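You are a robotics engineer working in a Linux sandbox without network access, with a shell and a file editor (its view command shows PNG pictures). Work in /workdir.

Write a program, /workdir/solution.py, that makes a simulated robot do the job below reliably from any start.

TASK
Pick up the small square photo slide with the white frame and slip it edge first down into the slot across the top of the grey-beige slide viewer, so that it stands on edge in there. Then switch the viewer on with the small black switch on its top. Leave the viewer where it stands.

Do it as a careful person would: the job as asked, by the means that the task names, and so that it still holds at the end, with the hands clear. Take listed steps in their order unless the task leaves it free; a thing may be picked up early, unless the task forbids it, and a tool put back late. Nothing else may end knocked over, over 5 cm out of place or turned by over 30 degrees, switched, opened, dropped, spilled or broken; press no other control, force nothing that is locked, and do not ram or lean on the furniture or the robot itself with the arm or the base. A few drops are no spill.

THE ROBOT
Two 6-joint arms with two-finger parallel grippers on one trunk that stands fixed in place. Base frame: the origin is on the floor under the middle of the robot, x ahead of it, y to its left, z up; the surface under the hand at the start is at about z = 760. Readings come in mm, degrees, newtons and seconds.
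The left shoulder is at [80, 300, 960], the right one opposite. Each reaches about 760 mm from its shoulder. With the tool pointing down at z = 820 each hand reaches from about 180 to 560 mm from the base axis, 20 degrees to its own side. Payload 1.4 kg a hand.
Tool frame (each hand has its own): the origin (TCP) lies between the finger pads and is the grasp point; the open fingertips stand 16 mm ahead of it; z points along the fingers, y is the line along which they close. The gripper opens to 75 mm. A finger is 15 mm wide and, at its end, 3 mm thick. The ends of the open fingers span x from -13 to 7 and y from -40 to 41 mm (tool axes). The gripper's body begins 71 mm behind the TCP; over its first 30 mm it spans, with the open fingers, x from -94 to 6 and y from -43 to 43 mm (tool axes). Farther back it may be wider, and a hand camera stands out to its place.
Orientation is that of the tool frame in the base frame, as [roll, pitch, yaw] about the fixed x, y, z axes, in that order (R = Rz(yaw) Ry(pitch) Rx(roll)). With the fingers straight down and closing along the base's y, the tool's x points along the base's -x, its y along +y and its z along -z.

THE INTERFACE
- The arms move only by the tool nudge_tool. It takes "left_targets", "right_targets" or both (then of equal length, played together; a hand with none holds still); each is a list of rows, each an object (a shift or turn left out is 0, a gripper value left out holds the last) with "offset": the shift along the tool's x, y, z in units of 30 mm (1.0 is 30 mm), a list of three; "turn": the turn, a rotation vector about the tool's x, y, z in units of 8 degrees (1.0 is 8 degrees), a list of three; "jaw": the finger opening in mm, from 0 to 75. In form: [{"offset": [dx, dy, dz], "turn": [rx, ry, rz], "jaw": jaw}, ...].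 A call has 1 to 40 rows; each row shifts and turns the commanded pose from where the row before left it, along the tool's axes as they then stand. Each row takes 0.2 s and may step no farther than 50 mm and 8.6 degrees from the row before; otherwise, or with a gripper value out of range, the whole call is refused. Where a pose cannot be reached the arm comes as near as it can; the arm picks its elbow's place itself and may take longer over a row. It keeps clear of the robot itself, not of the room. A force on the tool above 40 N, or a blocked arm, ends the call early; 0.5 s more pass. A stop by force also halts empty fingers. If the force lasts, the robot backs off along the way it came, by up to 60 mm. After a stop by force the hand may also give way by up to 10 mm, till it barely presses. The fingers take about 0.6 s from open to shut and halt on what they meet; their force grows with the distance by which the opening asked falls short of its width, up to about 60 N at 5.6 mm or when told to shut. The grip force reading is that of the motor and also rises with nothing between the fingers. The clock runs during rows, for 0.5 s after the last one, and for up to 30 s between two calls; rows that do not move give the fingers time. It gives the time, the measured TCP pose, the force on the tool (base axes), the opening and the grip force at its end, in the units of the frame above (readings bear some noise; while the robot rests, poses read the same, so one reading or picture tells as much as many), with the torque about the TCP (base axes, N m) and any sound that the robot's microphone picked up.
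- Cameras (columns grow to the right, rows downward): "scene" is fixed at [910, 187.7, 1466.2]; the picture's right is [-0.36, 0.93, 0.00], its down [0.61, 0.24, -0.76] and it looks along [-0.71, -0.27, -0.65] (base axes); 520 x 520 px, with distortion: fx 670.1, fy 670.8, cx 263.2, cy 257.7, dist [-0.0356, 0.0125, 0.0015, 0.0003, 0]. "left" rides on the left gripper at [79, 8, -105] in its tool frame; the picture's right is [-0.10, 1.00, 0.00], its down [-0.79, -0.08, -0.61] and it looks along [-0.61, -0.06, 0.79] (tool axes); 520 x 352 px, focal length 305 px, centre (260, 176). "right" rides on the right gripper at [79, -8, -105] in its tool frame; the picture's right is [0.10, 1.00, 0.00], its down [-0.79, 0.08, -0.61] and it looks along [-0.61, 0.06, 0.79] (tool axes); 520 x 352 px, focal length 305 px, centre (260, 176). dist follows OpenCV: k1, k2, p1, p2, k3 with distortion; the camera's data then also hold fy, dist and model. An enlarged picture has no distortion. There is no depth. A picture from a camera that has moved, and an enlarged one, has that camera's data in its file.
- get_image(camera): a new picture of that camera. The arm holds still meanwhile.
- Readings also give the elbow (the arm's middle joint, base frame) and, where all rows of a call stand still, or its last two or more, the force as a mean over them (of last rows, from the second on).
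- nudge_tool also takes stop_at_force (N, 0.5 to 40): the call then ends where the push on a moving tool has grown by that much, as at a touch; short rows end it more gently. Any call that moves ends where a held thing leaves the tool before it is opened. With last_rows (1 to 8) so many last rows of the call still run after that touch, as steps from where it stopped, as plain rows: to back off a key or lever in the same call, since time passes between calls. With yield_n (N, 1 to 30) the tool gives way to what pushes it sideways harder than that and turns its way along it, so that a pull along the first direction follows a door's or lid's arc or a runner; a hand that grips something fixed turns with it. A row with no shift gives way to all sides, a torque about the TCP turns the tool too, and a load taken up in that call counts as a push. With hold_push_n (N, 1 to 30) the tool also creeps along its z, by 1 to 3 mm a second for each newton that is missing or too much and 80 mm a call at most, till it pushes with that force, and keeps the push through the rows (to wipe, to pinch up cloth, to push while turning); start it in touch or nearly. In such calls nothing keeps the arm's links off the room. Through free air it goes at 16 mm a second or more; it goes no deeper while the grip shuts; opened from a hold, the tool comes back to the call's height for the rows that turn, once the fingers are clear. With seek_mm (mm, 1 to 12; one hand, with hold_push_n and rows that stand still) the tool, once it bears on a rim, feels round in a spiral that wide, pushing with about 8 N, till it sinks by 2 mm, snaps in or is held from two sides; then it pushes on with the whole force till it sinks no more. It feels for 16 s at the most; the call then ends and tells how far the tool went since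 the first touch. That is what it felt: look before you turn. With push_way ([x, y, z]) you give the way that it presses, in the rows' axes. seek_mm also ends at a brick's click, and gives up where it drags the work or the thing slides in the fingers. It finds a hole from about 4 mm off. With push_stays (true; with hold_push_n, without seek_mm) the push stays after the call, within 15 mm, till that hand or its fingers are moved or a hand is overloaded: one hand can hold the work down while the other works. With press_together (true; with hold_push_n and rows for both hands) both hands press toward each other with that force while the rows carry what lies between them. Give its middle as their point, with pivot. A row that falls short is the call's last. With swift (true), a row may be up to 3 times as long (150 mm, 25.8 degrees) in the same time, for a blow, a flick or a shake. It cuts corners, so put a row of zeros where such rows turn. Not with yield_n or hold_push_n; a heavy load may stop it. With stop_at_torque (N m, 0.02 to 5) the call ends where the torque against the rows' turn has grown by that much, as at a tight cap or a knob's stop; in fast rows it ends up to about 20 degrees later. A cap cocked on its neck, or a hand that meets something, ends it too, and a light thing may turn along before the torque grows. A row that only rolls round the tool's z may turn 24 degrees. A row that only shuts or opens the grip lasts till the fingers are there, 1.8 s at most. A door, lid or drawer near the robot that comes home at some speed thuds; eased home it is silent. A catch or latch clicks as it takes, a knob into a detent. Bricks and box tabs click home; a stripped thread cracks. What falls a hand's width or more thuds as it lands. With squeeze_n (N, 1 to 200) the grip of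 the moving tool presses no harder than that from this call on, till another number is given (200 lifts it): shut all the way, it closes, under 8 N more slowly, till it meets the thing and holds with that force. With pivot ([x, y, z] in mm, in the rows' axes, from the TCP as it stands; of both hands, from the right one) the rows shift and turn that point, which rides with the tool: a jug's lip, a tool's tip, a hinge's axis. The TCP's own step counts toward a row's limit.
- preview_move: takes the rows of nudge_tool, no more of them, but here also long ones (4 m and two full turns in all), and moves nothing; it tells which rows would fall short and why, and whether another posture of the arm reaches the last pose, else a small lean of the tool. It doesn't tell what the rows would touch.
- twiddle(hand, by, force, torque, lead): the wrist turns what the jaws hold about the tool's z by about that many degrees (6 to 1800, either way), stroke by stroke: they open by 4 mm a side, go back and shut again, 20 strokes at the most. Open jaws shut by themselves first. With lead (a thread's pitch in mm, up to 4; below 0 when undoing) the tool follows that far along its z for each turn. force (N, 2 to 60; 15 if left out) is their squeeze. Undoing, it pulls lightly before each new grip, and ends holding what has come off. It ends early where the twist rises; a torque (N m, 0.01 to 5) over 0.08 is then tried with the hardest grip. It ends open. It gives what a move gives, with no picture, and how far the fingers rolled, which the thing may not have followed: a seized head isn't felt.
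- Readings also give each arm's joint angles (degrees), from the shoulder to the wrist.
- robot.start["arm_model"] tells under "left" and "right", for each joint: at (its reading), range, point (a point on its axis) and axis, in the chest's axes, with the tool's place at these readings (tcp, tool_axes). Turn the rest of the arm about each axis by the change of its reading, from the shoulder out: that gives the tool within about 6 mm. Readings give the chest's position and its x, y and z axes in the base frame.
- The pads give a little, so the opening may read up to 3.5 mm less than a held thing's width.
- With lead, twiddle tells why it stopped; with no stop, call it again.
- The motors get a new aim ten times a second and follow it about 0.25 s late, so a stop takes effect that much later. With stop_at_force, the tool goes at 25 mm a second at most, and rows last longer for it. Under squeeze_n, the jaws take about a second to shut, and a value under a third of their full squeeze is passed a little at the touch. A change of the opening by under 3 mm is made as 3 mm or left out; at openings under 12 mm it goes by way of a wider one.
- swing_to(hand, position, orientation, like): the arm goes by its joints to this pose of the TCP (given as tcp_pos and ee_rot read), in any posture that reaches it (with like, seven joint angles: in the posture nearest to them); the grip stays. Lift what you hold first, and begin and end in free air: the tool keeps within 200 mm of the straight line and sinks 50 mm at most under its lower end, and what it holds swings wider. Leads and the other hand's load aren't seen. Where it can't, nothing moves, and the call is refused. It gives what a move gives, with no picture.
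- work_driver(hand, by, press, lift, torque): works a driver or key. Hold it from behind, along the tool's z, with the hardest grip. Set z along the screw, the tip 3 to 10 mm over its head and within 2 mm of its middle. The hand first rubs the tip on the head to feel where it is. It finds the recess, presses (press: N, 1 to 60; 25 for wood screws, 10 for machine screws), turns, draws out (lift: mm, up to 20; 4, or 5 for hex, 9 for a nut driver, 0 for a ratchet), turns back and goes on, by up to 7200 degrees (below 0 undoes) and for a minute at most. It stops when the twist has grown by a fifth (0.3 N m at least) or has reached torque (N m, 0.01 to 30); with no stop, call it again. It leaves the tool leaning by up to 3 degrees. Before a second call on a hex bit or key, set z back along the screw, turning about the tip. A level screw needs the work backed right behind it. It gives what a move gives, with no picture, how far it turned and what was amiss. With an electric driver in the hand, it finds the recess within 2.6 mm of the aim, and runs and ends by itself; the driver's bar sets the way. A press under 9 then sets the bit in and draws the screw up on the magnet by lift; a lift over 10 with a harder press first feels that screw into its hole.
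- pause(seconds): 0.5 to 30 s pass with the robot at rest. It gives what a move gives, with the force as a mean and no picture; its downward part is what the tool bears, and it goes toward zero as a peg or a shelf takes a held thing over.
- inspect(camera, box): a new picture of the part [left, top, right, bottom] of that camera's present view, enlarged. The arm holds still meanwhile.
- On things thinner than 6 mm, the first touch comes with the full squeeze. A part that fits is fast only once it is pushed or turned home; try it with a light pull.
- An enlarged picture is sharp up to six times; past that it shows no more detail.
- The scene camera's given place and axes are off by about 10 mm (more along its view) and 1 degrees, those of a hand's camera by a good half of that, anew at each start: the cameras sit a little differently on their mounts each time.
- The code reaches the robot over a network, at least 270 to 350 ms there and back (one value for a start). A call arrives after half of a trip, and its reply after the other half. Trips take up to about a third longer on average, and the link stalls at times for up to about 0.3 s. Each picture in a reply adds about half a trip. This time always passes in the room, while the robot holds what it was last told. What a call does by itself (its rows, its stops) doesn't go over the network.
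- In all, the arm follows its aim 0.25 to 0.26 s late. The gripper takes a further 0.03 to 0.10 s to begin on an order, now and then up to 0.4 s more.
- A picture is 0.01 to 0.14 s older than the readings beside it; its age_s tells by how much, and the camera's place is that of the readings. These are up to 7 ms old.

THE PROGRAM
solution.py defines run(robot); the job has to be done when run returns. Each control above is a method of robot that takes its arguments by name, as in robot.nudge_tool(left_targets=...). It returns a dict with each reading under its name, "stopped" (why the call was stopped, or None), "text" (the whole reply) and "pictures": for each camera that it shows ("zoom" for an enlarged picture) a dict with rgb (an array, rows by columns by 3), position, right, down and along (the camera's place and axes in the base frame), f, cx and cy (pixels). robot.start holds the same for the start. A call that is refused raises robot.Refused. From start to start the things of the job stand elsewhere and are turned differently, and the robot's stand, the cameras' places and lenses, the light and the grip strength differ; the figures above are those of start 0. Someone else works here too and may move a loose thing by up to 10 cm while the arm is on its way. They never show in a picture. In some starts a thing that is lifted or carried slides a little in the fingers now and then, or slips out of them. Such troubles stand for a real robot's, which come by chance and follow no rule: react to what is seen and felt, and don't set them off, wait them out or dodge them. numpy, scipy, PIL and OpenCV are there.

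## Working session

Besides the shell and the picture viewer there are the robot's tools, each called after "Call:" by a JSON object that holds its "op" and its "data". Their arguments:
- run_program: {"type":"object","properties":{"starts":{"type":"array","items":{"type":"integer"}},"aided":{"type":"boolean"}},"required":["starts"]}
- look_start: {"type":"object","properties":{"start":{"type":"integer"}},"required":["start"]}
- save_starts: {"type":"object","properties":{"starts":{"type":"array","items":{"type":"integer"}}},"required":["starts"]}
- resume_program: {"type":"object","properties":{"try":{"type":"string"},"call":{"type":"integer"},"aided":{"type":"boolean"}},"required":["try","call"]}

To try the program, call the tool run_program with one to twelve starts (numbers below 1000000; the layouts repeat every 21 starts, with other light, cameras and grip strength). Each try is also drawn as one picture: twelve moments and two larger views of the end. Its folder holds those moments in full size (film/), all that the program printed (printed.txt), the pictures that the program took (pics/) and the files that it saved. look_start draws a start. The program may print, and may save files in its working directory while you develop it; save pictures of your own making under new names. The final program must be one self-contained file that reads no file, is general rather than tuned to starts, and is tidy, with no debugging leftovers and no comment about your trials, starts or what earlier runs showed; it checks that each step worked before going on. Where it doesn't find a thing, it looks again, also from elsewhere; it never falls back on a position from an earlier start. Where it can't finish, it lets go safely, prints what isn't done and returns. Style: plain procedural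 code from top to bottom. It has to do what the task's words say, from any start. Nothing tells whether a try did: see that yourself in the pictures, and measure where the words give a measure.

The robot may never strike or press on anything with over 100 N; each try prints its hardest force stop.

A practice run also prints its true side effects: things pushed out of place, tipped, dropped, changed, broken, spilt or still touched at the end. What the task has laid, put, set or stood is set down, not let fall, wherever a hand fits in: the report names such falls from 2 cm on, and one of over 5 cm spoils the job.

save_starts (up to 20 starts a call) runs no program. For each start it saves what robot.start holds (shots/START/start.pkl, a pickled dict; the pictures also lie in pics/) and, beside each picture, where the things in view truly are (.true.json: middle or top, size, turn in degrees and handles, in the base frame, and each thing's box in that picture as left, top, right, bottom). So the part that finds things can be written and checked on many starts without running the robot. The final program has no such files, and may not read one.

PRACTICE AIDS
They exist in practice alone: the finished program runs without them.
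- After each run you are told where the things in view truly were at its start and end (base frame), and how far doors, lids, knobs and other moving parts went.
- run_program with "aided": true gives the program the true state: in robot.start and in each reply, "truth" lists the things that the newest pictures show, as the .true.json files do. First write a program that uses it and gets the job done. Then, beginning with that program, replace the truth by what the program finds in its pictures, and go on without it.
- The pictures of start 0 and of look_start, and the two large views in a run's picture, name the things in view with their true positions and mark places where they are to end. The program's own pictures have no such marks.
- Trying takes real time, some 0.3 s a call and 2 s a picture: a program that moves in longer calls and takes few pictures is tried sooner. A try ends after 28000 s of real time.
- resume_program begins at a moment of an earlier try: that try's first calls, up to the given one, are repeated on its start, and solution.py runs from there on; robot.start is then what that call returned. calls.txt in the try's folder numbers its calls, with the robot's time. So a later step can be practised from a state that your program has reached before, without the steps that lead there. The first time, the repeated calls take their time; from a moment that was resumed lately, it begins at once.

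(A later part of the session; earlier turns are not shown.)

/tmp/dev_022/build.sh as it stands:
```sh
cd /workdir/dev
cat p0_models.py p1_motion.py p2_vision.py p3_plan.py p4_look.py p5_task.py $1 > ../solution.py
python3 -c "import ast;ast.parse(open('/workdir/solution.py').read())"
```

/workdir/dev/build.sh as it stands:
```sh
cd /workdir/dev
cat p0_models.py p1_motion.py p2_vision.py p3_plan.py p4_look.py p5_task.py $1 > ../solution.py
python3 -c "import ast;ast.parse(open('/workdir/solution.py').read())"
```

```bash
cd /workdir && cat dev/p2_vision.py
```

```text
# ---------------------------------------------------------------- shapes

def viewer_distance(points):
    """Distance from the viewer's surface, for points in the viewer's frame."""
    distances = []
    for low, high, radius in BLOCKS:
        out = np.maximum(np.add(low, radius) - points, points - np.subtract(high, radius))
        distances.append(np.linalg.norm(np.maximum(out, 0), axis=-1) + np.minimum(out.max(axis=-1), 0) - radius)
    return np.min(distances, axis=0)


def box_edges(low, high, radius, eye, piece):
    """Pieces of a rounded box's edges, seen from the eye.

    A piece is its two ends, how vague it is (mm), and 1 if its left side is known to be the brighter.
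    """
    low, high, found = np.add(low, radius), np.subtract(high, radius), []
    for along in range(3):
        across = [(along + 1) % 3, (along + 2) % 3]
        for signs in np.array([(1, 1), (1, -1), (-1, 1), (-1, -1)]):
            core = np.where(signs > 0, high[across], low[across])
            sight = eye[across] - core
            if (sight * signs > radius).all():
                normal, vague = unit(signs), radius / 3
            else:
                share = min(radius / np.linalg.norm(sight), 1.0)
                sideways = unit(sight)[::-1] * [-1, 1] * np.sqrt(1 - share ** 2)
                normal, vague = share * unit(sight) + sideways * np.sign(sideways @ signs), radius / 40
                if (normal * signs < 0).any():
                    continue
            marks = np.linspace(low[along] + 0.7, high[along] - 0.7, int((high[along] - low[along]) / piece) + 2)
            points = np.zeros((len(marks), 3))
            points[:, along], points[:, across] = marks, core + radius * normal
            found += [np.r_[first, second, vague, 0] for first, second in zip(points, points[1:])]
    return found


def viewer_edges(eye):
    edges = np.array([edge for block in BLOCKS for edge in box_edges(*block, eye, 11.0)])
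    middles = (edges[:, :3] + edges[:, 3:6]) / 2
    edges[middles[:, 2] < 5, 6] = 1.5
    sight = middles[:, None] + unit(eye - middles)[:, None] * np.geomspace(0.7, 130, 45)[:, None]
    return edges[viewer_distance(sight).min(axis=1) > -0.15]


def rocker_edges(eye):
    """The black rocker's outline, but for its near end, which merges with its shadow."""
    edges = np.array(box_edges(*ROCKER_BOX, eye, 2.5))
    edges = edges[(edges[:, 6] < 0.2) & (edges[:, 0] > ROCKER_BOX[0][0] + ROCKER_BOX[2])]
    edges[:, 7] = np.sign(np.cross(edges[:, :3] - eye, edges[:, 3:6] - eye) @ ([0, 0, 3] - eye))
    return edges


def rectangle_edges(length, width, height, polarity):
    corners = np.array([(1, 1), (-1, 1), (-1, -1), (1, -1), (1, 1)]) * (length / 2, width / 2)
    marks = np.linspace(0.05, 0.95, 6)[:, None]
    sides = [first + marks * (second - first) for first, second in zip(corners, corners[1:])]
    return np.array([np.r_[first, height, second, height, 0.1, polarity]
                     for side in sides for first, second in zip(side, side[1:])])


def finger_sections(jaw, side):
    """Corners of the finger's cross sections from tip to root, in the tool's frame."""
    return np.array([[(x, side * (jaw / 2 + y), z) for x in (back, 6.5) for y in (0, thick)]
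                     for z, back, thick in FINGER])


# ---------------------------------------------------------------- pictures

def project(picture, points):
    """Pixels of points given in the camera's frame."""
    depth = np.maximum(points[..., 2:], 1e-3)
    return points[..., :2] / depth * picture["f"] + [picture["cx"] - 0.5, picture["cy"] - 0.5]


def rays(picture, pixels):
    flat = (np.asarray(pixels, float) - [picture["cx"] - 0.5, picture["cy"] - 0.5]) / picture["f"]
    return np.concatenate([flat, np.ones_like(flat[..., :1])], axis=-1)


def sample(image, pixels):
    """Colours at these pixels; not a number outside the picture."""
    flat = np.clip(pixels, -9, 9999).reshape(-1, pixels.shape[-2], 2).astype(np.float32)
    colours = cv2.remap(image, flat, None, cv2.INTER_LINEAR, borderValue=[np.nan] * 3)
    return colours.reshape(pixels.shape[:-1] + image.shape[2:])


def uncovered(picture, hulls):
    """The picture's colours, blanked behind these point sets (camera frame)."""
    mask = np.zeros(picture["rgb"].shape[:2], np.uint8)
    for points in hulls:
        cv2.fillConvexPoly(mask, cv2.convexHull(np.int32(np.clip(project(picture, points), -9999, 9999))), 1)
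    image = picture["rgb"].astype(np.float32)
    image[cv2.dilate(mask, np.ones((3, 3), np.uint8), iterations=int(picture["f"] / 150)) > 0] = np.nan
    return image


def hand_hulls(eye, jaw):
    sections = [finger_sections(jaw, side) for side in (1, -1)]
    parts = [finger[index:index + 2].reshape(-1, 3) for finger in sections for index in range(len(FINGER) - 1)]
    parts.append([(x, y, z) for x in (-94, 6) for y in (-75, 75) for z in (-68, -90)])
    return [carry(np.linalg.inv(eye), points) for points in parts]


def finger_tips(picture):
    """Pixels of the two fingers' outermost corners, dark against the table."""
    grey = cv2.GaussianBlur(picture["rgb"].max(axis=2).astype(np.float32), (0, 0), 0.8)
    grey = grey[:grey.shape[0] * 3 // 4]
    tips, half = [], grey.shape[1] // 2
    for left in (0, half):
        part = grey[:, left:left + half]
        level = np.percentile(part[-40:], 10), np.percentile(part[:half // 2], 50)
        for _ in range(2):
            count, labels = cv2.connectedComponents(np.uint8(part < np.mean(level)))
            width = np.bincount(labels[-1], minlength=count)[1:]
            if not width.any():
                return None
            rows, columns = np.nonzero(labels == width.argmax() + 1)
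            top = rows < rows.min() + 6
            row, column = rows[top].mean(), columns[top].mean()
            near = part[max(int(row) - 12, 0):int(row) + 24, max(int(column) - 16, 0):int(column) + 16]
            level = np.percentile(near, [5, 70])
        tips.append([column + left, row])
    return np.array(tips)


def eye_from_tips(picture, eye, jaw):
    """The camera's pose on the tool, corrected so that it sees the fingertips where they are."""
    tips = finger_tips(picture)
    if tips is None:
        return None
    first, second = rays(picture, tips) @ eye[:3, :3].T
    normal = unit(np.cross(first, second))
    closing = unit([0, 1, 0] - normal * normal[1])
    righting = turn(np.degrees(np.cross(closing, [0, 1, 0])))
    span = jaw + 2 * TIP[1]
    depths = np.linalg.lstsq(np.c_[-first, second], closing * span, rcond=None)[0]
    place = [TIP[0], -span / 2, TIP[2]] - righting @ first * depths[0]
    if np.linalg.norm(place - eye[:3, 3]) > 35 or closing[1] < np.cos(np.radians(3)):
        return None
    return pose(place, righting @ eye[:3, :3])


def edge_profiles(picture, frame, edges, reach):
    """For each edge piece, the contrast at each offset across it and its motion per pose step."""
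    points = edges[:, None, :3] + (edges[:, None, 3:6] - edges[:, None, :3]) * np.linspace(0, 1, 15)[:, None]
    pixels = project(picture, carry(frame, points))
    normals = unit(pixels[:, -1] - pixels[:, 0])[:, ::-1] * [1, -1]
    offsets = np.arange(-reach - 1, reach + 2)
    colours = sample(picture["clear"], pixels[:, :, None] + normals[:, None, None] * offsets[:, None]).mean(axis=1)
    change = colours[:, 2:] - colours[:, :-2]
    shading = cv2.blur(np.nan_to_num(change), (9, 1), borderType=cv2.BORDER_REPLICATE) * (edges[:, 6:7, None] < 0.5)
    contrast = np.minimum(np.linalg.norm(change, axis=2), 1.4 * np.linalg.norm(change - shading, axis=2))
    contrast = np.where(edges[:, 7:], np.maximum(change @ [0.3, 0.5, 0.9] * edges[:, 7:], 0), contrast)
    moved = [project(picture, carry(frame @ stepped(np.eye(4), step), points[:, 7])) for step in np.eye(6) * 0.1]
    return contrast, np.einsum("pnk,nk->np", moved - pixels[:, 7], normals) * 10


def fit_edges(picture, guess, edges_for, spread):
    """Fit a thing's pose (camera frame) to the edges in a picture.

    spread is the guess's uncertainty along and about the thing's axes. Gives the pose, the share
    of its visible edges that were found, and the uncertainty that is left.
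    """
    frame, spread, random = guess, np.array(spread, float), np.random.default_rng(0)
    scale = picture["f"] / np.linalg.norm(guess[:3, 3])
    for narrowing in (1.0, 0.4, 0.15):
        edges = edges_for(np.linalg.inv(frame)[:3, 3])
        reach = int(np.clip(3 * scale * narrowing * spread[:3].max(), 6, 90))
        contrast, slope = edge_profiles(picture, frame, edges, reach)
        strength = np.nan_to_num(contrast / (contrast + 25), nan=0.15)
        apart = np.subtract.outer(np.arange(2 * reach + 1), np.arange(2 * reach + 1)) / (1 + reach / 15)
        strength = (strength[:, None] / (1 + apart ** 2)).max(axis=2)
        so_far = gap(np.eye(4), np.linalg.inv(guess) @ frame)
        middle, cover = np.zeros(6), np.diag((spread * narrowing * 1.2) ** 2)
        for _ in range(4):
            steps = np.r_[[middle], random.multivariate_normal(middle, cover, 3000)]
            columns = np.clip(np.rint(steps @ slope.T).astype(int) + reach, 0, 2 * reach)
            score = strength[np.arange(len(edges)), columns].sum(axis=1)
            score -= 0.1 * (((steps + so_far) / spread) ** 2).sum(axis=1)
            best = steps[np.argsort(-score)[:40]]
            middle, cover = best[0], np.cov(best.T)
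        frame = frame @ stepped(np.eye(4), middle)
    for reach in (5, 3, 3):
        edges = edges_for(np.linalg.inv(frame)[:3, 3])
        contrast, slope = edge_profiles(picture, frame, edges, reach)
        seen = np.isfinite(contrast).all(axis=1)
        contrast, slope, vague = contrast[seen], slope[seen], edges[seen, 6] * scale
        peak = np.argmax(contrast[:, 1:-1] * np.hanning(2 * reach + 5)[3:-3], axis=1) + 1
        before, at, after = [contrast[np.arange(len(peak)), peak + shift] for shift in (-1, 0, 1)]
        miss = peak - reach + np.clip((after - before) / np.maximum(2 * (2 * at - before - after), 1e-6), -1, 1)
        noise = np.sqrt(0.35 ** 2 + vague ** 2 + (6 / (at + 0.1)) ** 2)
        so_far, step = gap(np.eye(4), np.linalg.inv(guess) @ frame), np.zeros(6)
        for _ in range(6):
            weight = 1 / (noise ** 2 + (miss - slope @ step) ** 2 / 2)
            knowledge = slope.T @ (slope * weight[:, None]) + np.diag(spread ** -2)
            step = np.linalg.solve(knowledge, slope.T @ (weight * miss) - so_far / spread ** 2)
        frame = frame @ stepped(np.eye(4), step)
    found = (at > 9) & (np.abs(miss - slope @ step) < 1 + vague)
    return frame, found.sum() / max(len(found), 12), np.sqrt(np.diag(np.linalg.inv(knowledge)))


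def viewer_guesses(picture, camera):
    """The poses on the table (camera frame) where the viewer's outline best meets the picture's edges."""
    shade = cv2.GaussianBlur(np.log(picture["clear"].mean(axis=2) + 20), (0, 0), 2.0)
    slopes = np.dstack(np.gradient(shade)[::-1])
    edges = viewer_edges(np.array([-150.0, 0.0, 250.0]))
    edges = edges[np.linalg.norm(edges[:, :3] - edges[:, 3:6], axis=1) > 8][::2]
    places = np.mgrid[330:660:6, -210:250:6, TABLE:TABLE + 1].reshape(3, -1).T
    found = []
    for heading in range(-36, 37, 12):
        ends = edges[:, :6].reshape(-1, 2, 3) @ turn([0, 0, heading]).T + places[:, None, None]
        pixels = project(picture, carry(np.linalg.inv(camera), ends))
        along, slope = unit(pixels[:, :, 1] - pixels[:, :, 0]), sample(slopes, pixels.mean(axis=2))
        across = np.abs(np.sum(slope[..., ::-1] * along * [1, -1], axis=2)) - np.abs(np.sum(slope * along, axis=2))
        score = np.nan_to_num(across / (np.abs(across) + 0.02), nan=0.05).mean(axis=1)
        found += [(score[index], pose(places[index], turn([0, 0, heading]))) for index in np.argsort(-score)[:30]]
    guesses = []
    for _, guess in sorted(found, key=lambda entry: -entry[0]):
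        if all(np.linalg.norm(gap(guess, other)) > 20 for other in guesses):
            guesses.append(guess)
    return [np.linalg.inv(camera) @ guess for guess in guesses[:5]]


def bright_patches(picture, levels):
    """Outlines of the patches that are whiter than their surroundings, at a number of thresholds."""
    white = cv2.GaussianBlur(picture["rgb"].min(axis=2), (0, 0), 0.7)
    for level in np.linspace(np.percentile(white, 5), white.max() - 3, levels):
        for contour in cv2.findContours(np.uint8(white > level), cv2.RETR_CCOMP, cv2.CHAIN_APPROX_SIMPLE)[0]:
            if len(contour) >= 4 and cv2.contourArea(contour, True) < -100:
                yield contour


def white_squares(picture):
    """Corner pixels of bright four-sided patches."""
    found = []
    for contour in bright_patches(picture, 26):
        hull = cv2.convexHull(contour)
        corners = cv2.approxPolyN(hull, 4).reshape(-1, 2).astype(np.float32) if len(hull) >= 4 else []
        if len(corners) != 4 or cv2.contourArea(contour) < 0.85 * cv2.contourArea(corners):
            continue
        if all(np.abs(corners.mean(axis=0) - other.mean(axis=0)).max() > 2 for other in found):
            found.append(corners[::-1] if cv2.contourArea(corners, True) > 0 else corners)
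    return found


def find_ring(picture, camera):
    """The rocker's white O, cast on a level plane: its x and y, and its length over its width.

    camera is in the viewer's frame. The O looks stretched when its end of the rocker is up.
    """
    rings = []
    for contour in bright_patches(picture, 16):
        sight = rays(picture, contour[:, 0]) @ camera[:3, :3].T
        outline = camera[:2, 3] + sight[:, :2] / sight[:, 2:] * (RING[2] - camera[2, 3])
        moments = cv2.moments(np.float32(outline))
        if 7 < moments["m00"] < 45:
            x, y, along, across = [moments[name] / moments["m00"] for name in ("m10", "m01", "mu20", "mu02")]
            if 3.5 < 4 * across ** 0.5 < 6.5 and moments["m00"] > 12 * (along * across) ** 0.5:
                rings.append([x, y, (along / across) ** 0.5])
    groups = [[other for other in rings if np.allclose(ring[:2], other[:2], atol=1.0)] for ring in rings]
    best = max(groups, key=len, default=[])
    return np.median(best, axis=0) if len(best) > 3 else None


def square_poses(picture, corners):
    """Poses (camera frame) of the slide's upper face that fit four corner pixels."""
    square = np.array([(-1, 1, 0), (1, 1, 0), (1, -1, 0), (-1, -1, 0)]) * SLIDE / 2
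    _, turns, places, _ = cv2.solvePnPGeneric(square, rays(picture, corners[::-1])[:, :2].copy(), np.eye(3), None,
                                              flags=cv2.SOLVEPNP_IPPE_SQUARE)
    return [pose(place.ravel(), cv2.Rodrigues(rotation)[0]) for rotation, place in zip(turns, places)]
```

```bash
cd /workdir && cp dev/dbg.py dev/dbg_drag.py && cat >> dev/dbg_drag.py <<'EOF'
_bg2, COUNT = best_grip, [0]
def best_grip(arms, slide, tried):
    COUNT[0] += 1
    return None if COUNT[0] == 1 else _bg2(arms, slide, tried)
EOF
sh dev/build.sh dbg_drag.py && cat dev/summ.py && ls runs | tail -12
```

```text
import sys,glob,re,pickle,numpy as np
for d in sorted(glob.glob('/workdir/runs/'+sys.argv[1]+'_*'),key=lambda d:int(d.split('start')[-1])):
    try: t=open(d+'/trace.txt').read()
    except: print(d,'no trace'); continue
    L=t.split('\n'); n=int(d.split('start')[-1])
    tags=[l.split()[1] for l in L if l.startswith('#')]
    print(n,'L%d'%(n%21),'|',' '.join(re.sub(r"[(),']",'',l).split(' at ')[0].replace('GRIP ','G:').replace('right','r').replace('left','l').replace(' ','/') for l in L if l.startswith(('GRIP','DRAG','press'))),
      '| looks',{k:tags.count(v) for k,v in dict(sv='survey',pk='pick',en='enter_slot.track_viewer',rk='switch_on.rocker_is_on').items()}.values().__repr__()[12:-1],'pushes',t.count('  toe'))
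    for l in L:
        if l.startswith('STOP'): print('     ',re.sub('stopped in row|; the commanded pose is now the measured one','',l)[:130])
023_start49
023_start51
023_start52
023_start53
024_start51
024_start56
024_start57
024_start58
024_start59
024_start60
024_start61
024_start62
```

Call:
{"op": "run_program", "data": {"starts": [63,64,65], "aided": true}}

```text
start 63: the program ran to its end; ended at 192 s after 119 calls; force stops 0; side effects: none; picture: runs/025_start63/film.png
truly, at the start (base frame, mm): photo slide middle [422.0, -151.0, 761.0], turned -104.0 degrees; slide viewer slot top [471.0, 70.0, 782.0], turned 90.0 degrees; slide viewer switch middle [519.0, 95.0, 849.0], turned to -0.0 degrees (shut 0.0, open 24.0); slide viewer middle [493.0, 70.0, 802.0], turned 90.0 degrees; battery tester button middle [670.0, 380.0, 784.0], slid to -0.0 (shut 0.0, open 2.0); rechargeable battery middle [680.0, 320.0, 767.0], turned 90.0 degrees; rechargeable battery middle [680.0, 280.0, 767.0], turned -105.0 degrees; battery tester middle [690.0, 400.0, 773.0], turned -90.0 degrees; music box middle [680.0, -630.0, 795.0], turned -90.0 degrees
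truly, at the end (base frame, mm): slide viewer slot top [473.0, 71.0, 782.0], turned 89.0 degrees; slide viewer switch middle [519.0, 95.0, 849.0], turned to 23.9 degrees (shut 0.0, open 24.0); tin of metal polish middle [460.0, -590.0, 771.0], turned -90.0 degrees; slide viewer middle [495.0, 70.0, 802.0], turned 89.0 degrees; battery tester button middle [670.0, 380.0, 784.0], slid to -0.0 (shut 0.0, open 2.0); rechargeable battery middle [680.0, 320.0, 767.0], turned 90.0 degrees; battery tester middle [690.0, 400.0, 773.0], turned -90.0 degrees; rechargeable battery middle [680.0, 280.0, 767.0], turned -105.0 degrees
truly, parts that move: slide viewer switch turns from 0 (shut) to 24 (open) degrees: -0 at the start, -0 to 23.9 on the way, 23.9 at the end; battery tester button slides from 0 (shut) to 2 (open) mm: -0 at the start, -0 to -0 on the way, -0 at the end; money jar lid turns from 0 (shut) to 110 (open) degrees: -0 at the start, -0 to -0 on the way, -0 at the end; money jar zero button slides from 0 (shut) to 2 (open) mm: -0 at the start, -0 to -0 on the way, -0 at the end
Done: the slide stands in the slot and the viewer is on.

start 64: the program ran to its end; ended at 143 s after 96 calls; force stops 0; side effects: none; picture: runs/025_start64/film.png
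truly, at the start (base frame, mm): photo slide middle [462.0, -241.0, 761.0], turned -22.0 degrees; slide viewer slot top [471.0, 20.0, 782.0], turned 90.0 degrees; slide viewer switch middle [519.0, 45.0, 849.0], turned to -0.0 degrees (shut 0.0, open 24.0); battery tester button middle [670.0, 330.0, 784.0], slid to -0.0 (shut 0.0, open 2.0); rechargeable battery middle [680.0, 270.0, 767.0], turned 90.0 degrees; slide viewer middle [493.0, 20.0, 802.0], turned 90.0 degrees; rechargeable battery middle [680.0, 230.0, 767.0], turned -105.0 degrees; coin middle [640.0, -460.0, 761.0], turned -30.0 degrees; battery tester middle [690.0, 350.0, 773.0], turned -90.0 degrees; coin middle [645.0, -496.0, 761.0], turned -30.0 degrees; coin middle [680.0, -460.0, 761.0], turned -30.0 degrees; coin middle [635.0, -532.0, 761.0], turned -30.0 degrees; money jar lid middle [749.0, -370.0, 898.0], turned to -0.0 degrees (shut 0.0, open 110.0); tin of metal polish middle [460.0, -640.0, 771.0], turned -90.0 degrees; counting money jar middle [755.0, -370.0, 830.0], turned -90.0 degrees; coin middle [688.0, -496.0, 761.0], turned -30.0 degrees
truly, at the end (base frame, mm): photo slide middle [470.0, 20.0, 807.0], turned 90.0 degrees; slide viewer slot top [471.0, 20.0, 782.0], turned 90.0 degrees; slide viewer switch middle [517.0, 45.0, 849.0], turned to 24.0 degrees (shut 0.0, open 24.0); tin of metal polish middle [460.0, -640.0, 771.0], turned -90.0 degrees; coin middle [640.0, -460.0, 761.0], turned -30.0 degrees; battery tester button middle [670.0, 330.0, 784.0], slid to -0.0 (shut 0.0, open 2.0); coin middle [645.0, -496.0, 761.0], turned -30.0 degrees; coin middle [635.0, -532.0, 761.0], turned -30.0 degrees; battery tester middle [690.0, 350.0, 773.0], turned -90.0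 degrees; coin middle [680.0, -460.0, 761.0], turned -30.0 degrees; rechargeable battery middle [680.0, 270.0, 767.0], turned 90.0 degrees; slide viewer middle [493.0, 20.0, 802.0], turned 90.0 degrees; coin middle [688.0, -496.0, 761.0], turned -30.0 degrees; rechargeable battery middle [680.0, 230.0, 767.0], turned -105.0 degrees; coin middle [679.0, -532.0, 761.0], turned -30.0 degrees; money jar lid middle [749.0, -370.0, 898.0], turned to -0.0 degrees (shut 0.0, open 110.0)
truly, parts that move: slide viewer switch turns from 0 (shut) to 24 (open) degrees: -0 at the start, -0 to 24 on the way, 24 at the end; battery tester button slides from 0 (shut) to 2 (open) mm: -0 at the start, -0 to -0 on the way, -0 at the end; money jar lid turns from 0 (shut) to 110 (open) degrees: -0 at the start, -0 to -0 on the way, -0 at the end; money jar zero button slides from 0 (shut) to 2 (open) mm: -0 at the start, -0 to -0 on the way, -0 at the end
Done: the slide stands in the slot and the viewer is on.

start 65: the program ran to its end; ended at 144 s after 87 calls; force stops 0; side effects: none; picture: runs/025_start65/film.png
truly, at the start (base frame, mm): photo slide middle [340.0, 4.0, 761.0], turned 9.0 degrees; slide viewer switch middle [469.0, 45.0, 849.0], turned to -0.0 degrees (shut 0.0, open 24.0); battery tester button middle [620.0, 330.0, 784.0], slid to -0.0 (shut 0.0, open 2.0); rechargeable battery middle [630.0, 270.0, 767.0], turned 90.0 degrees; rechargeable battery middle [630.0, 230.0, 767.0], turned -105.0 degrees; battery tester middle [640.0, 350.0, 773.0], turned -90.0 degrees; slide viewer middle [443.0, 20.0, 802.0], turned 90.0 degrees; counting money jar middle [705.0, -370.0, 830.0], turned -90.0 degrees; coin middle [585.0,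 -532.0, 761.0], turned -30.0 degrees; lever nutcracker middle [650.0, 630.0, 794.0], turned -90.0 degrees
truly, at the end (base frame, mm): photo slide middle [421.0, 22.0, 807.0], turned -174.0 degrees; slide viewer switch middle [467.0, 45.0, 849.0], turned to 24.0 degrees (shut 0.0, open 24.0); tin of metal polish middle [410.0, -640.0, 771.0], turned -90.0 degrees; coin middle [590.0, -460.0, 761.0], turned -30.0 degrees; battery tester button middle [620.0, 330.0, 784.0], slid to -0.0 (shut 0.0, open 2.0); battery tester middle [640.0, 350.0, 773.0], turned -90.0 degrees; coin middle [630.0, -460.0, 761.0], turned -30.0 degrees; rechargeable battery middle [630.0, 270.0, 767.0], turned 90.0 degrees; coin middle [638.0, -496.0, 761.0], turned -30.0 degrees; rechargeable battery middle [630.0, 230.0, 767.0], turned -105.0 degrees; slide viewer middle [443.0, 20.0, 802.0], turned 90.0 degrees; coin middle [671.0, -460.0, 761.0], turned -30.0 degrees; counting money jar middle [705.0, -370.0, 830.0], turned -90.0 degrees; lantern switch middle [381.0, 780.0, 809.0], turned to -0.0 degrees (shut 0.0, open 24.0); wind-up lantern middle [430.0, 780.0, 869.0], turned -90.0 degrees; coin middle [680.0, -496.0, 761.0], turned -30.0 degrees
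truly, parts that move: slide viewer switch turns from 0 (shut) to 24 (open) degrees: -0 at the start, -0 to 24 on the way, 24 at the end; battery tester button slides from 0 (shut) to 2 (open) mm: -0 at the start, -0 to -0 on the way, -0 at the end; money jar lid turns from 0 (shut) to 110 (open) degrees: -0 at the start, -0 to -0 on the way, -0 at the end; money jar zero button slides from 0 (shut) to 2 (open) mm: -0 at the start, -0 to -0 on the way, -0 at the end; lantern switch turns from 0 (shut) to 24 (open) degrees: -0 at the start, -0 to -0 on the way, -0 at the end
Done: the slide stands in the slot and the viewer is on.
```

```bash
cd /workdir && python3 dev/summ.py 025; for s in 63 64 65; do echo == $s; grep -n -E "GRIP|DRAG|PRINT|STOP|HEARD|survey|drag" runs/025_start$s/trace.txt | cut -c1-170; done
```

```text
63 L0 | DRAG/r/300/-10/[65.//37.5//0./] G:r/255/0 G:r/108/30 press/l/-17 | looks [4, 10, 3, 3] pushes 8
64 L1 | DRAG/r/120/10/[19.4/72.4//0./] G:r/68/30 press/l/-22 | looks [4, 5, 3, 3] pushes 11
65 L2 | DRAG/l/40/10/[/-0./-75.///0.] G:l/9/30 press/l/-17 | looks [2, 4, 4, 3] pushes 11
== 63
3:#0 survey t 10.5 tcp [329.5  15.8 933.1] jaw 75.1 S [422.0, -151.0, 761.0] 0 V [493.0, 70.0, 802.0]
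5:DRAG right 300 -10 [65.  37.5  0. ]
6:#1 drag t 22.0 tcp [ 421.3 -147.2  879.9] jaw 66.1 S [422.0, -151.0, 761.0] 0 V [493.0, 70.0, 802.0]
8:#2 survey t 48.6 tcp [330.1  13.8 931.7] jaw 74.8 S [473.0, -126.0, 761.0] 0 V [493.0, 70.0, 802.0]
10:#3 survey t 52.1 tcp [ 331.  -151.6  932.7] jaw 74.8 S [473.0, -126.0, 761.0] 0 V [493.0, 70.0, 802.0]
12:GRIP ('right', 255, 0) at [ 476.7 -118.6]
27:#11 survey t 96.9 tcp [333.7  14.4 928.6] jaw 75.1 S [440.0, -216.0, 761.0] 0 V [493.0, 70.0, 802.0]
29:GRIP ('right', 108, 30) at [ 432.8 -201.4]
87:HEARD switch_on.press_rocker ['heard: click'] t 184.2
94:PRINT Done: the slide stands in the slot and the viewer is on.
== 64
3:#0 survey t 9.9 tcp [329.3  16.1 934.1] jaw 75.0 S [462.0, -241.0, 761.0] 0 V [493.0, 20.0, 802.0]
5:DRAG right 120 10 [19.4 72.4  0. ]
6:#1 drag t 17.2 tcp [ 446.8 -230.1  878.8] jaw 66.0 S [462.0, -241.0, 761.0] 0 V [493.0, 20.0, 802.0]
8:#2 survey t 40.9 tcp [328.   14.3 932.5] jaw 74.7 S [503.0, -292.0, 761.0] 0 V [493.0, 20.0, 802.0]
10:#3 survey t 44.1 tcp [ 333.1 -151.5  932.5] jaw 74.7 S [503.0, -292.0, 761.0] 0 V [493.0, 20.0, 802.0]
11:#4 survey t 47.4 tcp [379.  -73.7 918.2] jaw 74.7 S [503.0, -292.0, 761.0] 0 V [493.0, 20.0, 802.0]
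13:GRIP ('right', 68, 30) at [ 495.4 -294.1]
72:HEARD switch_on.press_rocker ['heard: click'] t 136.3
79:PRINT Done: the slide stands in the slot and the viewer is on.
== 65
3:#0 survey t 10.4 tcp [327.9  16.7 932.1] jaw 75.0 S [340.0, 4.0, 761.0] 0 V [443.0, 20.0, 802.0]
5:DRAG left 40 10 [ -0. -75.   0.]
8:#2 drag t 30.1 tcp [342.6   8.5 880.1] jaw 65.9 S [340.0, 4.0, 761.0] 0 V [443.0, 20.0, 802.0]
10:#3 survey t 55.4 tcp [329.8 -17.8 934.2] jaw 74.5 S [347.0, -55.0, 761.0] 0 V [443.0, 20.0, 802.0]
12:GRIP ('left', 9, 30) at [347.3 -54.6]
72:HEARD switch_on.press_rocker ['heard: click'] t 137.3
79:PRINT Done: the slide stands in the slot and the viewer is on.
```

View /workdir/runs/025_start63/film.png

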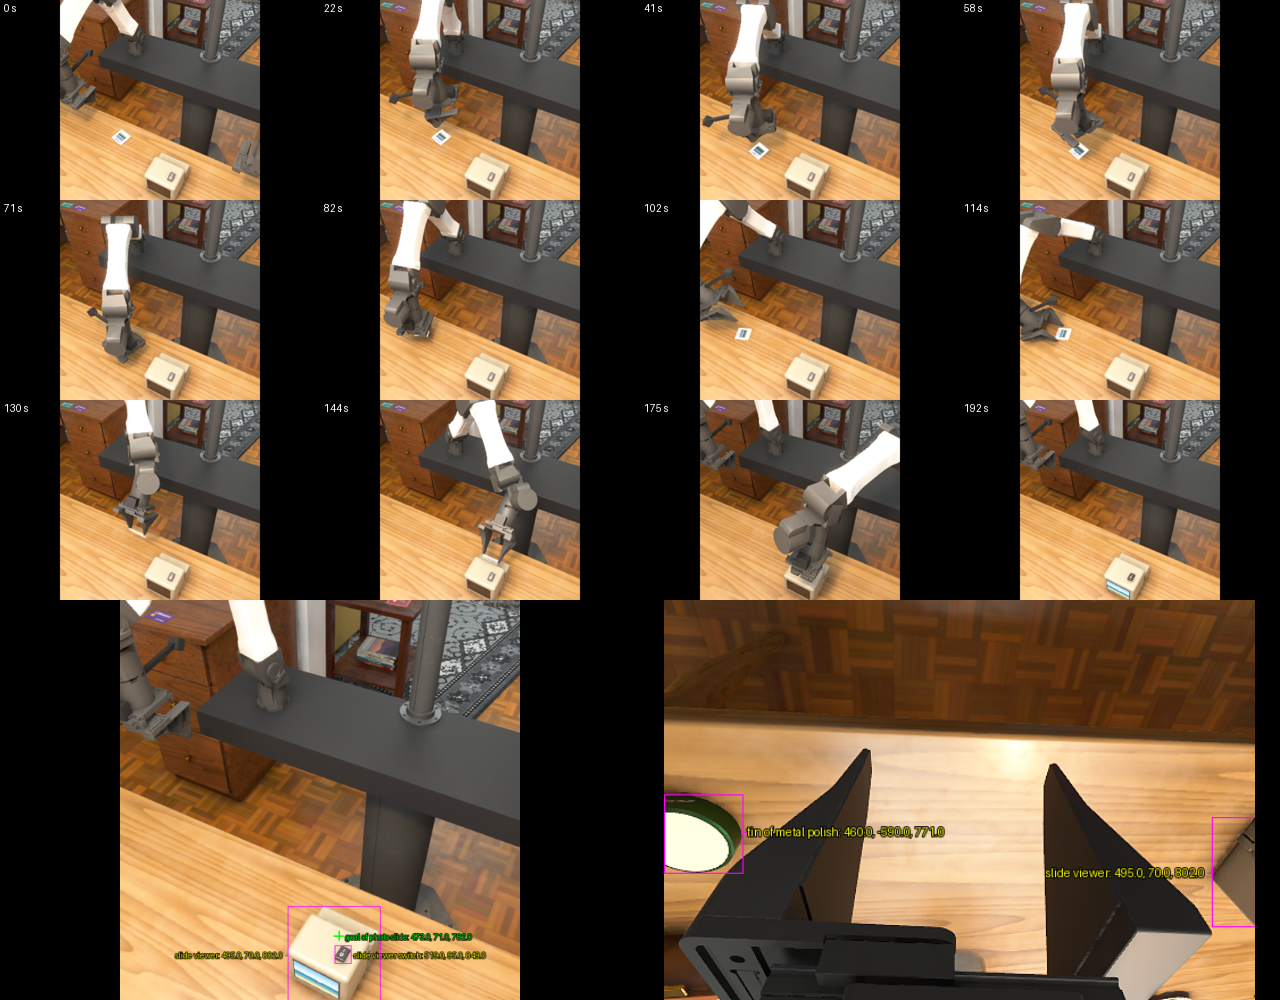

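```bash
cd /workdir && grep -n -A45 "switch_on.rocker_is_on" runs/024_start57/trace.txt | cut -c1-200 | tail -48; tail -22 runs/024_start57/calls.txt | cut -c1-260
```

```text
70:#31 switch_on.rocker_is_on t 132.4 tcp [563.5  91.5 908.1] jaw 0.0 S [520.0, 68.0, 807.0] 90 V [543.0, 70.0, 802.0]
71-      ring [52.7 24.5  0.8]
72-      on False [1.0] [ 2.6 -0.5 -1.3]
73:#32 switch_on.rocker_is_on t 137.5 tcp [564.3  92.5 893.9] jaw 0.0 S [520.0, 68.0, 807.0] 90 V [543.0, 70.0, 802.0]
74-      ring [51.7 24.4  0.7]
75-      on False [0.88] [ 1.2 -0.7 -0.7]
76-press left -22
77-      toe [37.2 25.7 97.3] F [ 5.7 -2.   0.8]
78-      toe [ 41.5  24.4 105.3] F [-5.1  2.  -1.2]
79-      toe [37.9 24.9 98.3] F [ 3.  -1.2  0.8]
80-      toe [38.5 24.6 99.3] F [-3.5  1.7 -0.9]
81-      toe [ 39.7  25.2 101.3] F [-5.5  1.9 -1.5]
82-      toe [39.1 24.7 96. ] F [ 0.1 -0.1  1.1]
83-      toe [39.2 25.  95.2] F [-11.2   4.4   0.1]
84-      toe [39.  24.6 95.1] F [ 9.6 -3.4  6.9]
85-      toe [38.1 25.2 93.8] F [-8.7  4.2  4.3]
86-STOP switch_on.press_rocker stopped in row 2 (left hand): the force on the tool passed its limit at 40 N (the readings are from after the stop); the commanded pose is now the measured one t 150.4 [
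87-HEARD switch_on.press_rocker ['heard: click'] t 150.4
88-      toe [37.9 25.2 94.2] F [ 2.5 -0.8  1.4]
89-PRINT Looking again: stopped in row 2 (left hand): the force on the tool passed its limit at 40 N (the readings are from after the stop); the commanded pose is now the measured one
90-#33 switch_on.face_viewer t 154.6 tcp [449.7  63.6 915.4] jaw 74.9 S [520.0, 68.0, 807.0] 90 V [543.0, 70.0, 802.0]
91-      [0.93, 0.94, 0.53, 0.58, 0.44] [522.6  65.3 763. ] 1.4 tilt [0.7 1.4] trust 1.0 
92:#34 switch_on.rocker_is_on t 158.5 tcp [563.   89.9 904.4] jaw 0.0 S [520.0, 68.0, 807.0] 90 V [543.0, 70.0, 802.0]
93-      ring [51.6 25.2  1.2]
94-      on True [] [0. 0. 0.]
95-PRINT Done: the slide stands in the slot and the viewer is on.
91 132.7 s inspect
92 134.2 s nudge_tool
93 135.2 s nudge_tool
94 136.2 s nudge_tool
95 137.5 s nudge_tool
96 137.8 s inspect
97 139.7 s nudge_tool
98 140.7 s nudge_tool
99 141.7 s nudge_tool
100 142.7 s nudge_tool
101 144.0 s nudge_tool
102 145.2 s nudge_tool
103 146.6 s nudge_tool
104 148.0 s nudge_tool
105 149.2 s nudge_tool
106 150.4 s nudge_tool
107 151.5 s nudge_tool
108 154.6 s nudge_tool
109 154.9 s inspect
110 158.5 s nudge_tool
111 158.8 s inspect
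112 163.0 s nudge_tool
```

```bash
cd /workdir && sed -n 1,14p runs/025_start64/trace.txt | cut -c1-200; ls runs/025_start64; sed -n 8,30p runs/025_start64/calls.txt | cut -c1-200
```

```text
eye right [ 1.5 -4.6 -4.5 -0.   0.   0.1]
eye left [ 6.3  2.  -6.3  0.2  0.  -0.4]
#0 survey t 9.9 tcp [329.3  16.1 934.1] jaw 75.0 S [462.0, -241.0, 761.0] 0 V [493.0, 20.0, 802.0]
      [0.81, 0.8, 0.45, 0.61, 0.38] [471.3  21.6 760.9] -3.5 tilt [-0.8  1. ] trust 1.0 
DRAG right 120 10 [19.4 72.4  0. ]
#1 drag t 17.2 tcp [ 446.8 -230.1  878.8] jaw 66.0 S [462.0, -241.0, 761.0] 0 V [493.0, 20.0, 802.0]
      [1.0, 0.45] [ 462.5 -243.5  760.9] -114.8 tilt [-0.4  0.6] trust 0.4 
#2 survey t 40.9 tcp [328.   14.3 932.5] jaw 74.7 S [503.0, -292.0, 761.0] 0 V [493.0, 20.0, 802.0]
      [0.83, 0.83, 0.63, 0.47, 0.83] [472.6  18.9 761.6] -3.7 tilt [-0.7  1. ] trust 1.0 
#3 survey t 44.1 tcp [ 333.1 -151.5  932.5] jaw 74.7 S [503.0, -292.0, 761.0] 0 V [493.0, 20.0, 802.0]
#4 survey t 47.4 tcp [379.  -73.7 918.2] jaw 74.7 S [503.0, -292.0, 761.0] 0 V [493.0, 20.0, 802.0]
      [0.86, 0.36, 0.66, 0.87, 0.89] [474.3  20.4 759. ] -1.9 tilt [-1.1  1.3] trust 1.0 
GRIP ('right', 68, 30) at [ 495.4 -294.1]
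#5 pick t 55.1 tcp [ 490.7 -310.3  877.7] jaw 65.7 S [503.0, -292.0, 761.0] 0 V [493.0, 20.0, 802.0]
calls.txt
film
film.png
log.pkl
moves.pkl
pics
printed.txt
solution.py
trace.txt
8 9.9 s nudge_tool
9 10.2 s inspect
10 17.2 s nudge_tool
11 17.5 s inspect
12 19.9 s nudge_tool
13 22.5 s nudge_tool
14 23.5 s nudge_tool
15 24.7 s nudge_tool
16 25.9 s nudge_tool
17 27.2 s nudge_tool
18 28.4 s nudge_tool
19 29.6 s nudge_tool
20 30.8 s nudge_tool
21 34.4 s nudge_tool
22 37.0 s nudge_tool
23 38.2 s nudge_tool
24 40.9 s nudge_tool
25 41.1 s inspect
26 44.1 s nudge_tool
27 44.5 s inspect
28 47.4 s nudge_tool
29 47.6 s inspect
30 55.1 s nudge_tool
```

```bash
cd /workdir && sh dev/build.sh dbg.py && wc -l solution.py
```

```text
1288 solution.py
```

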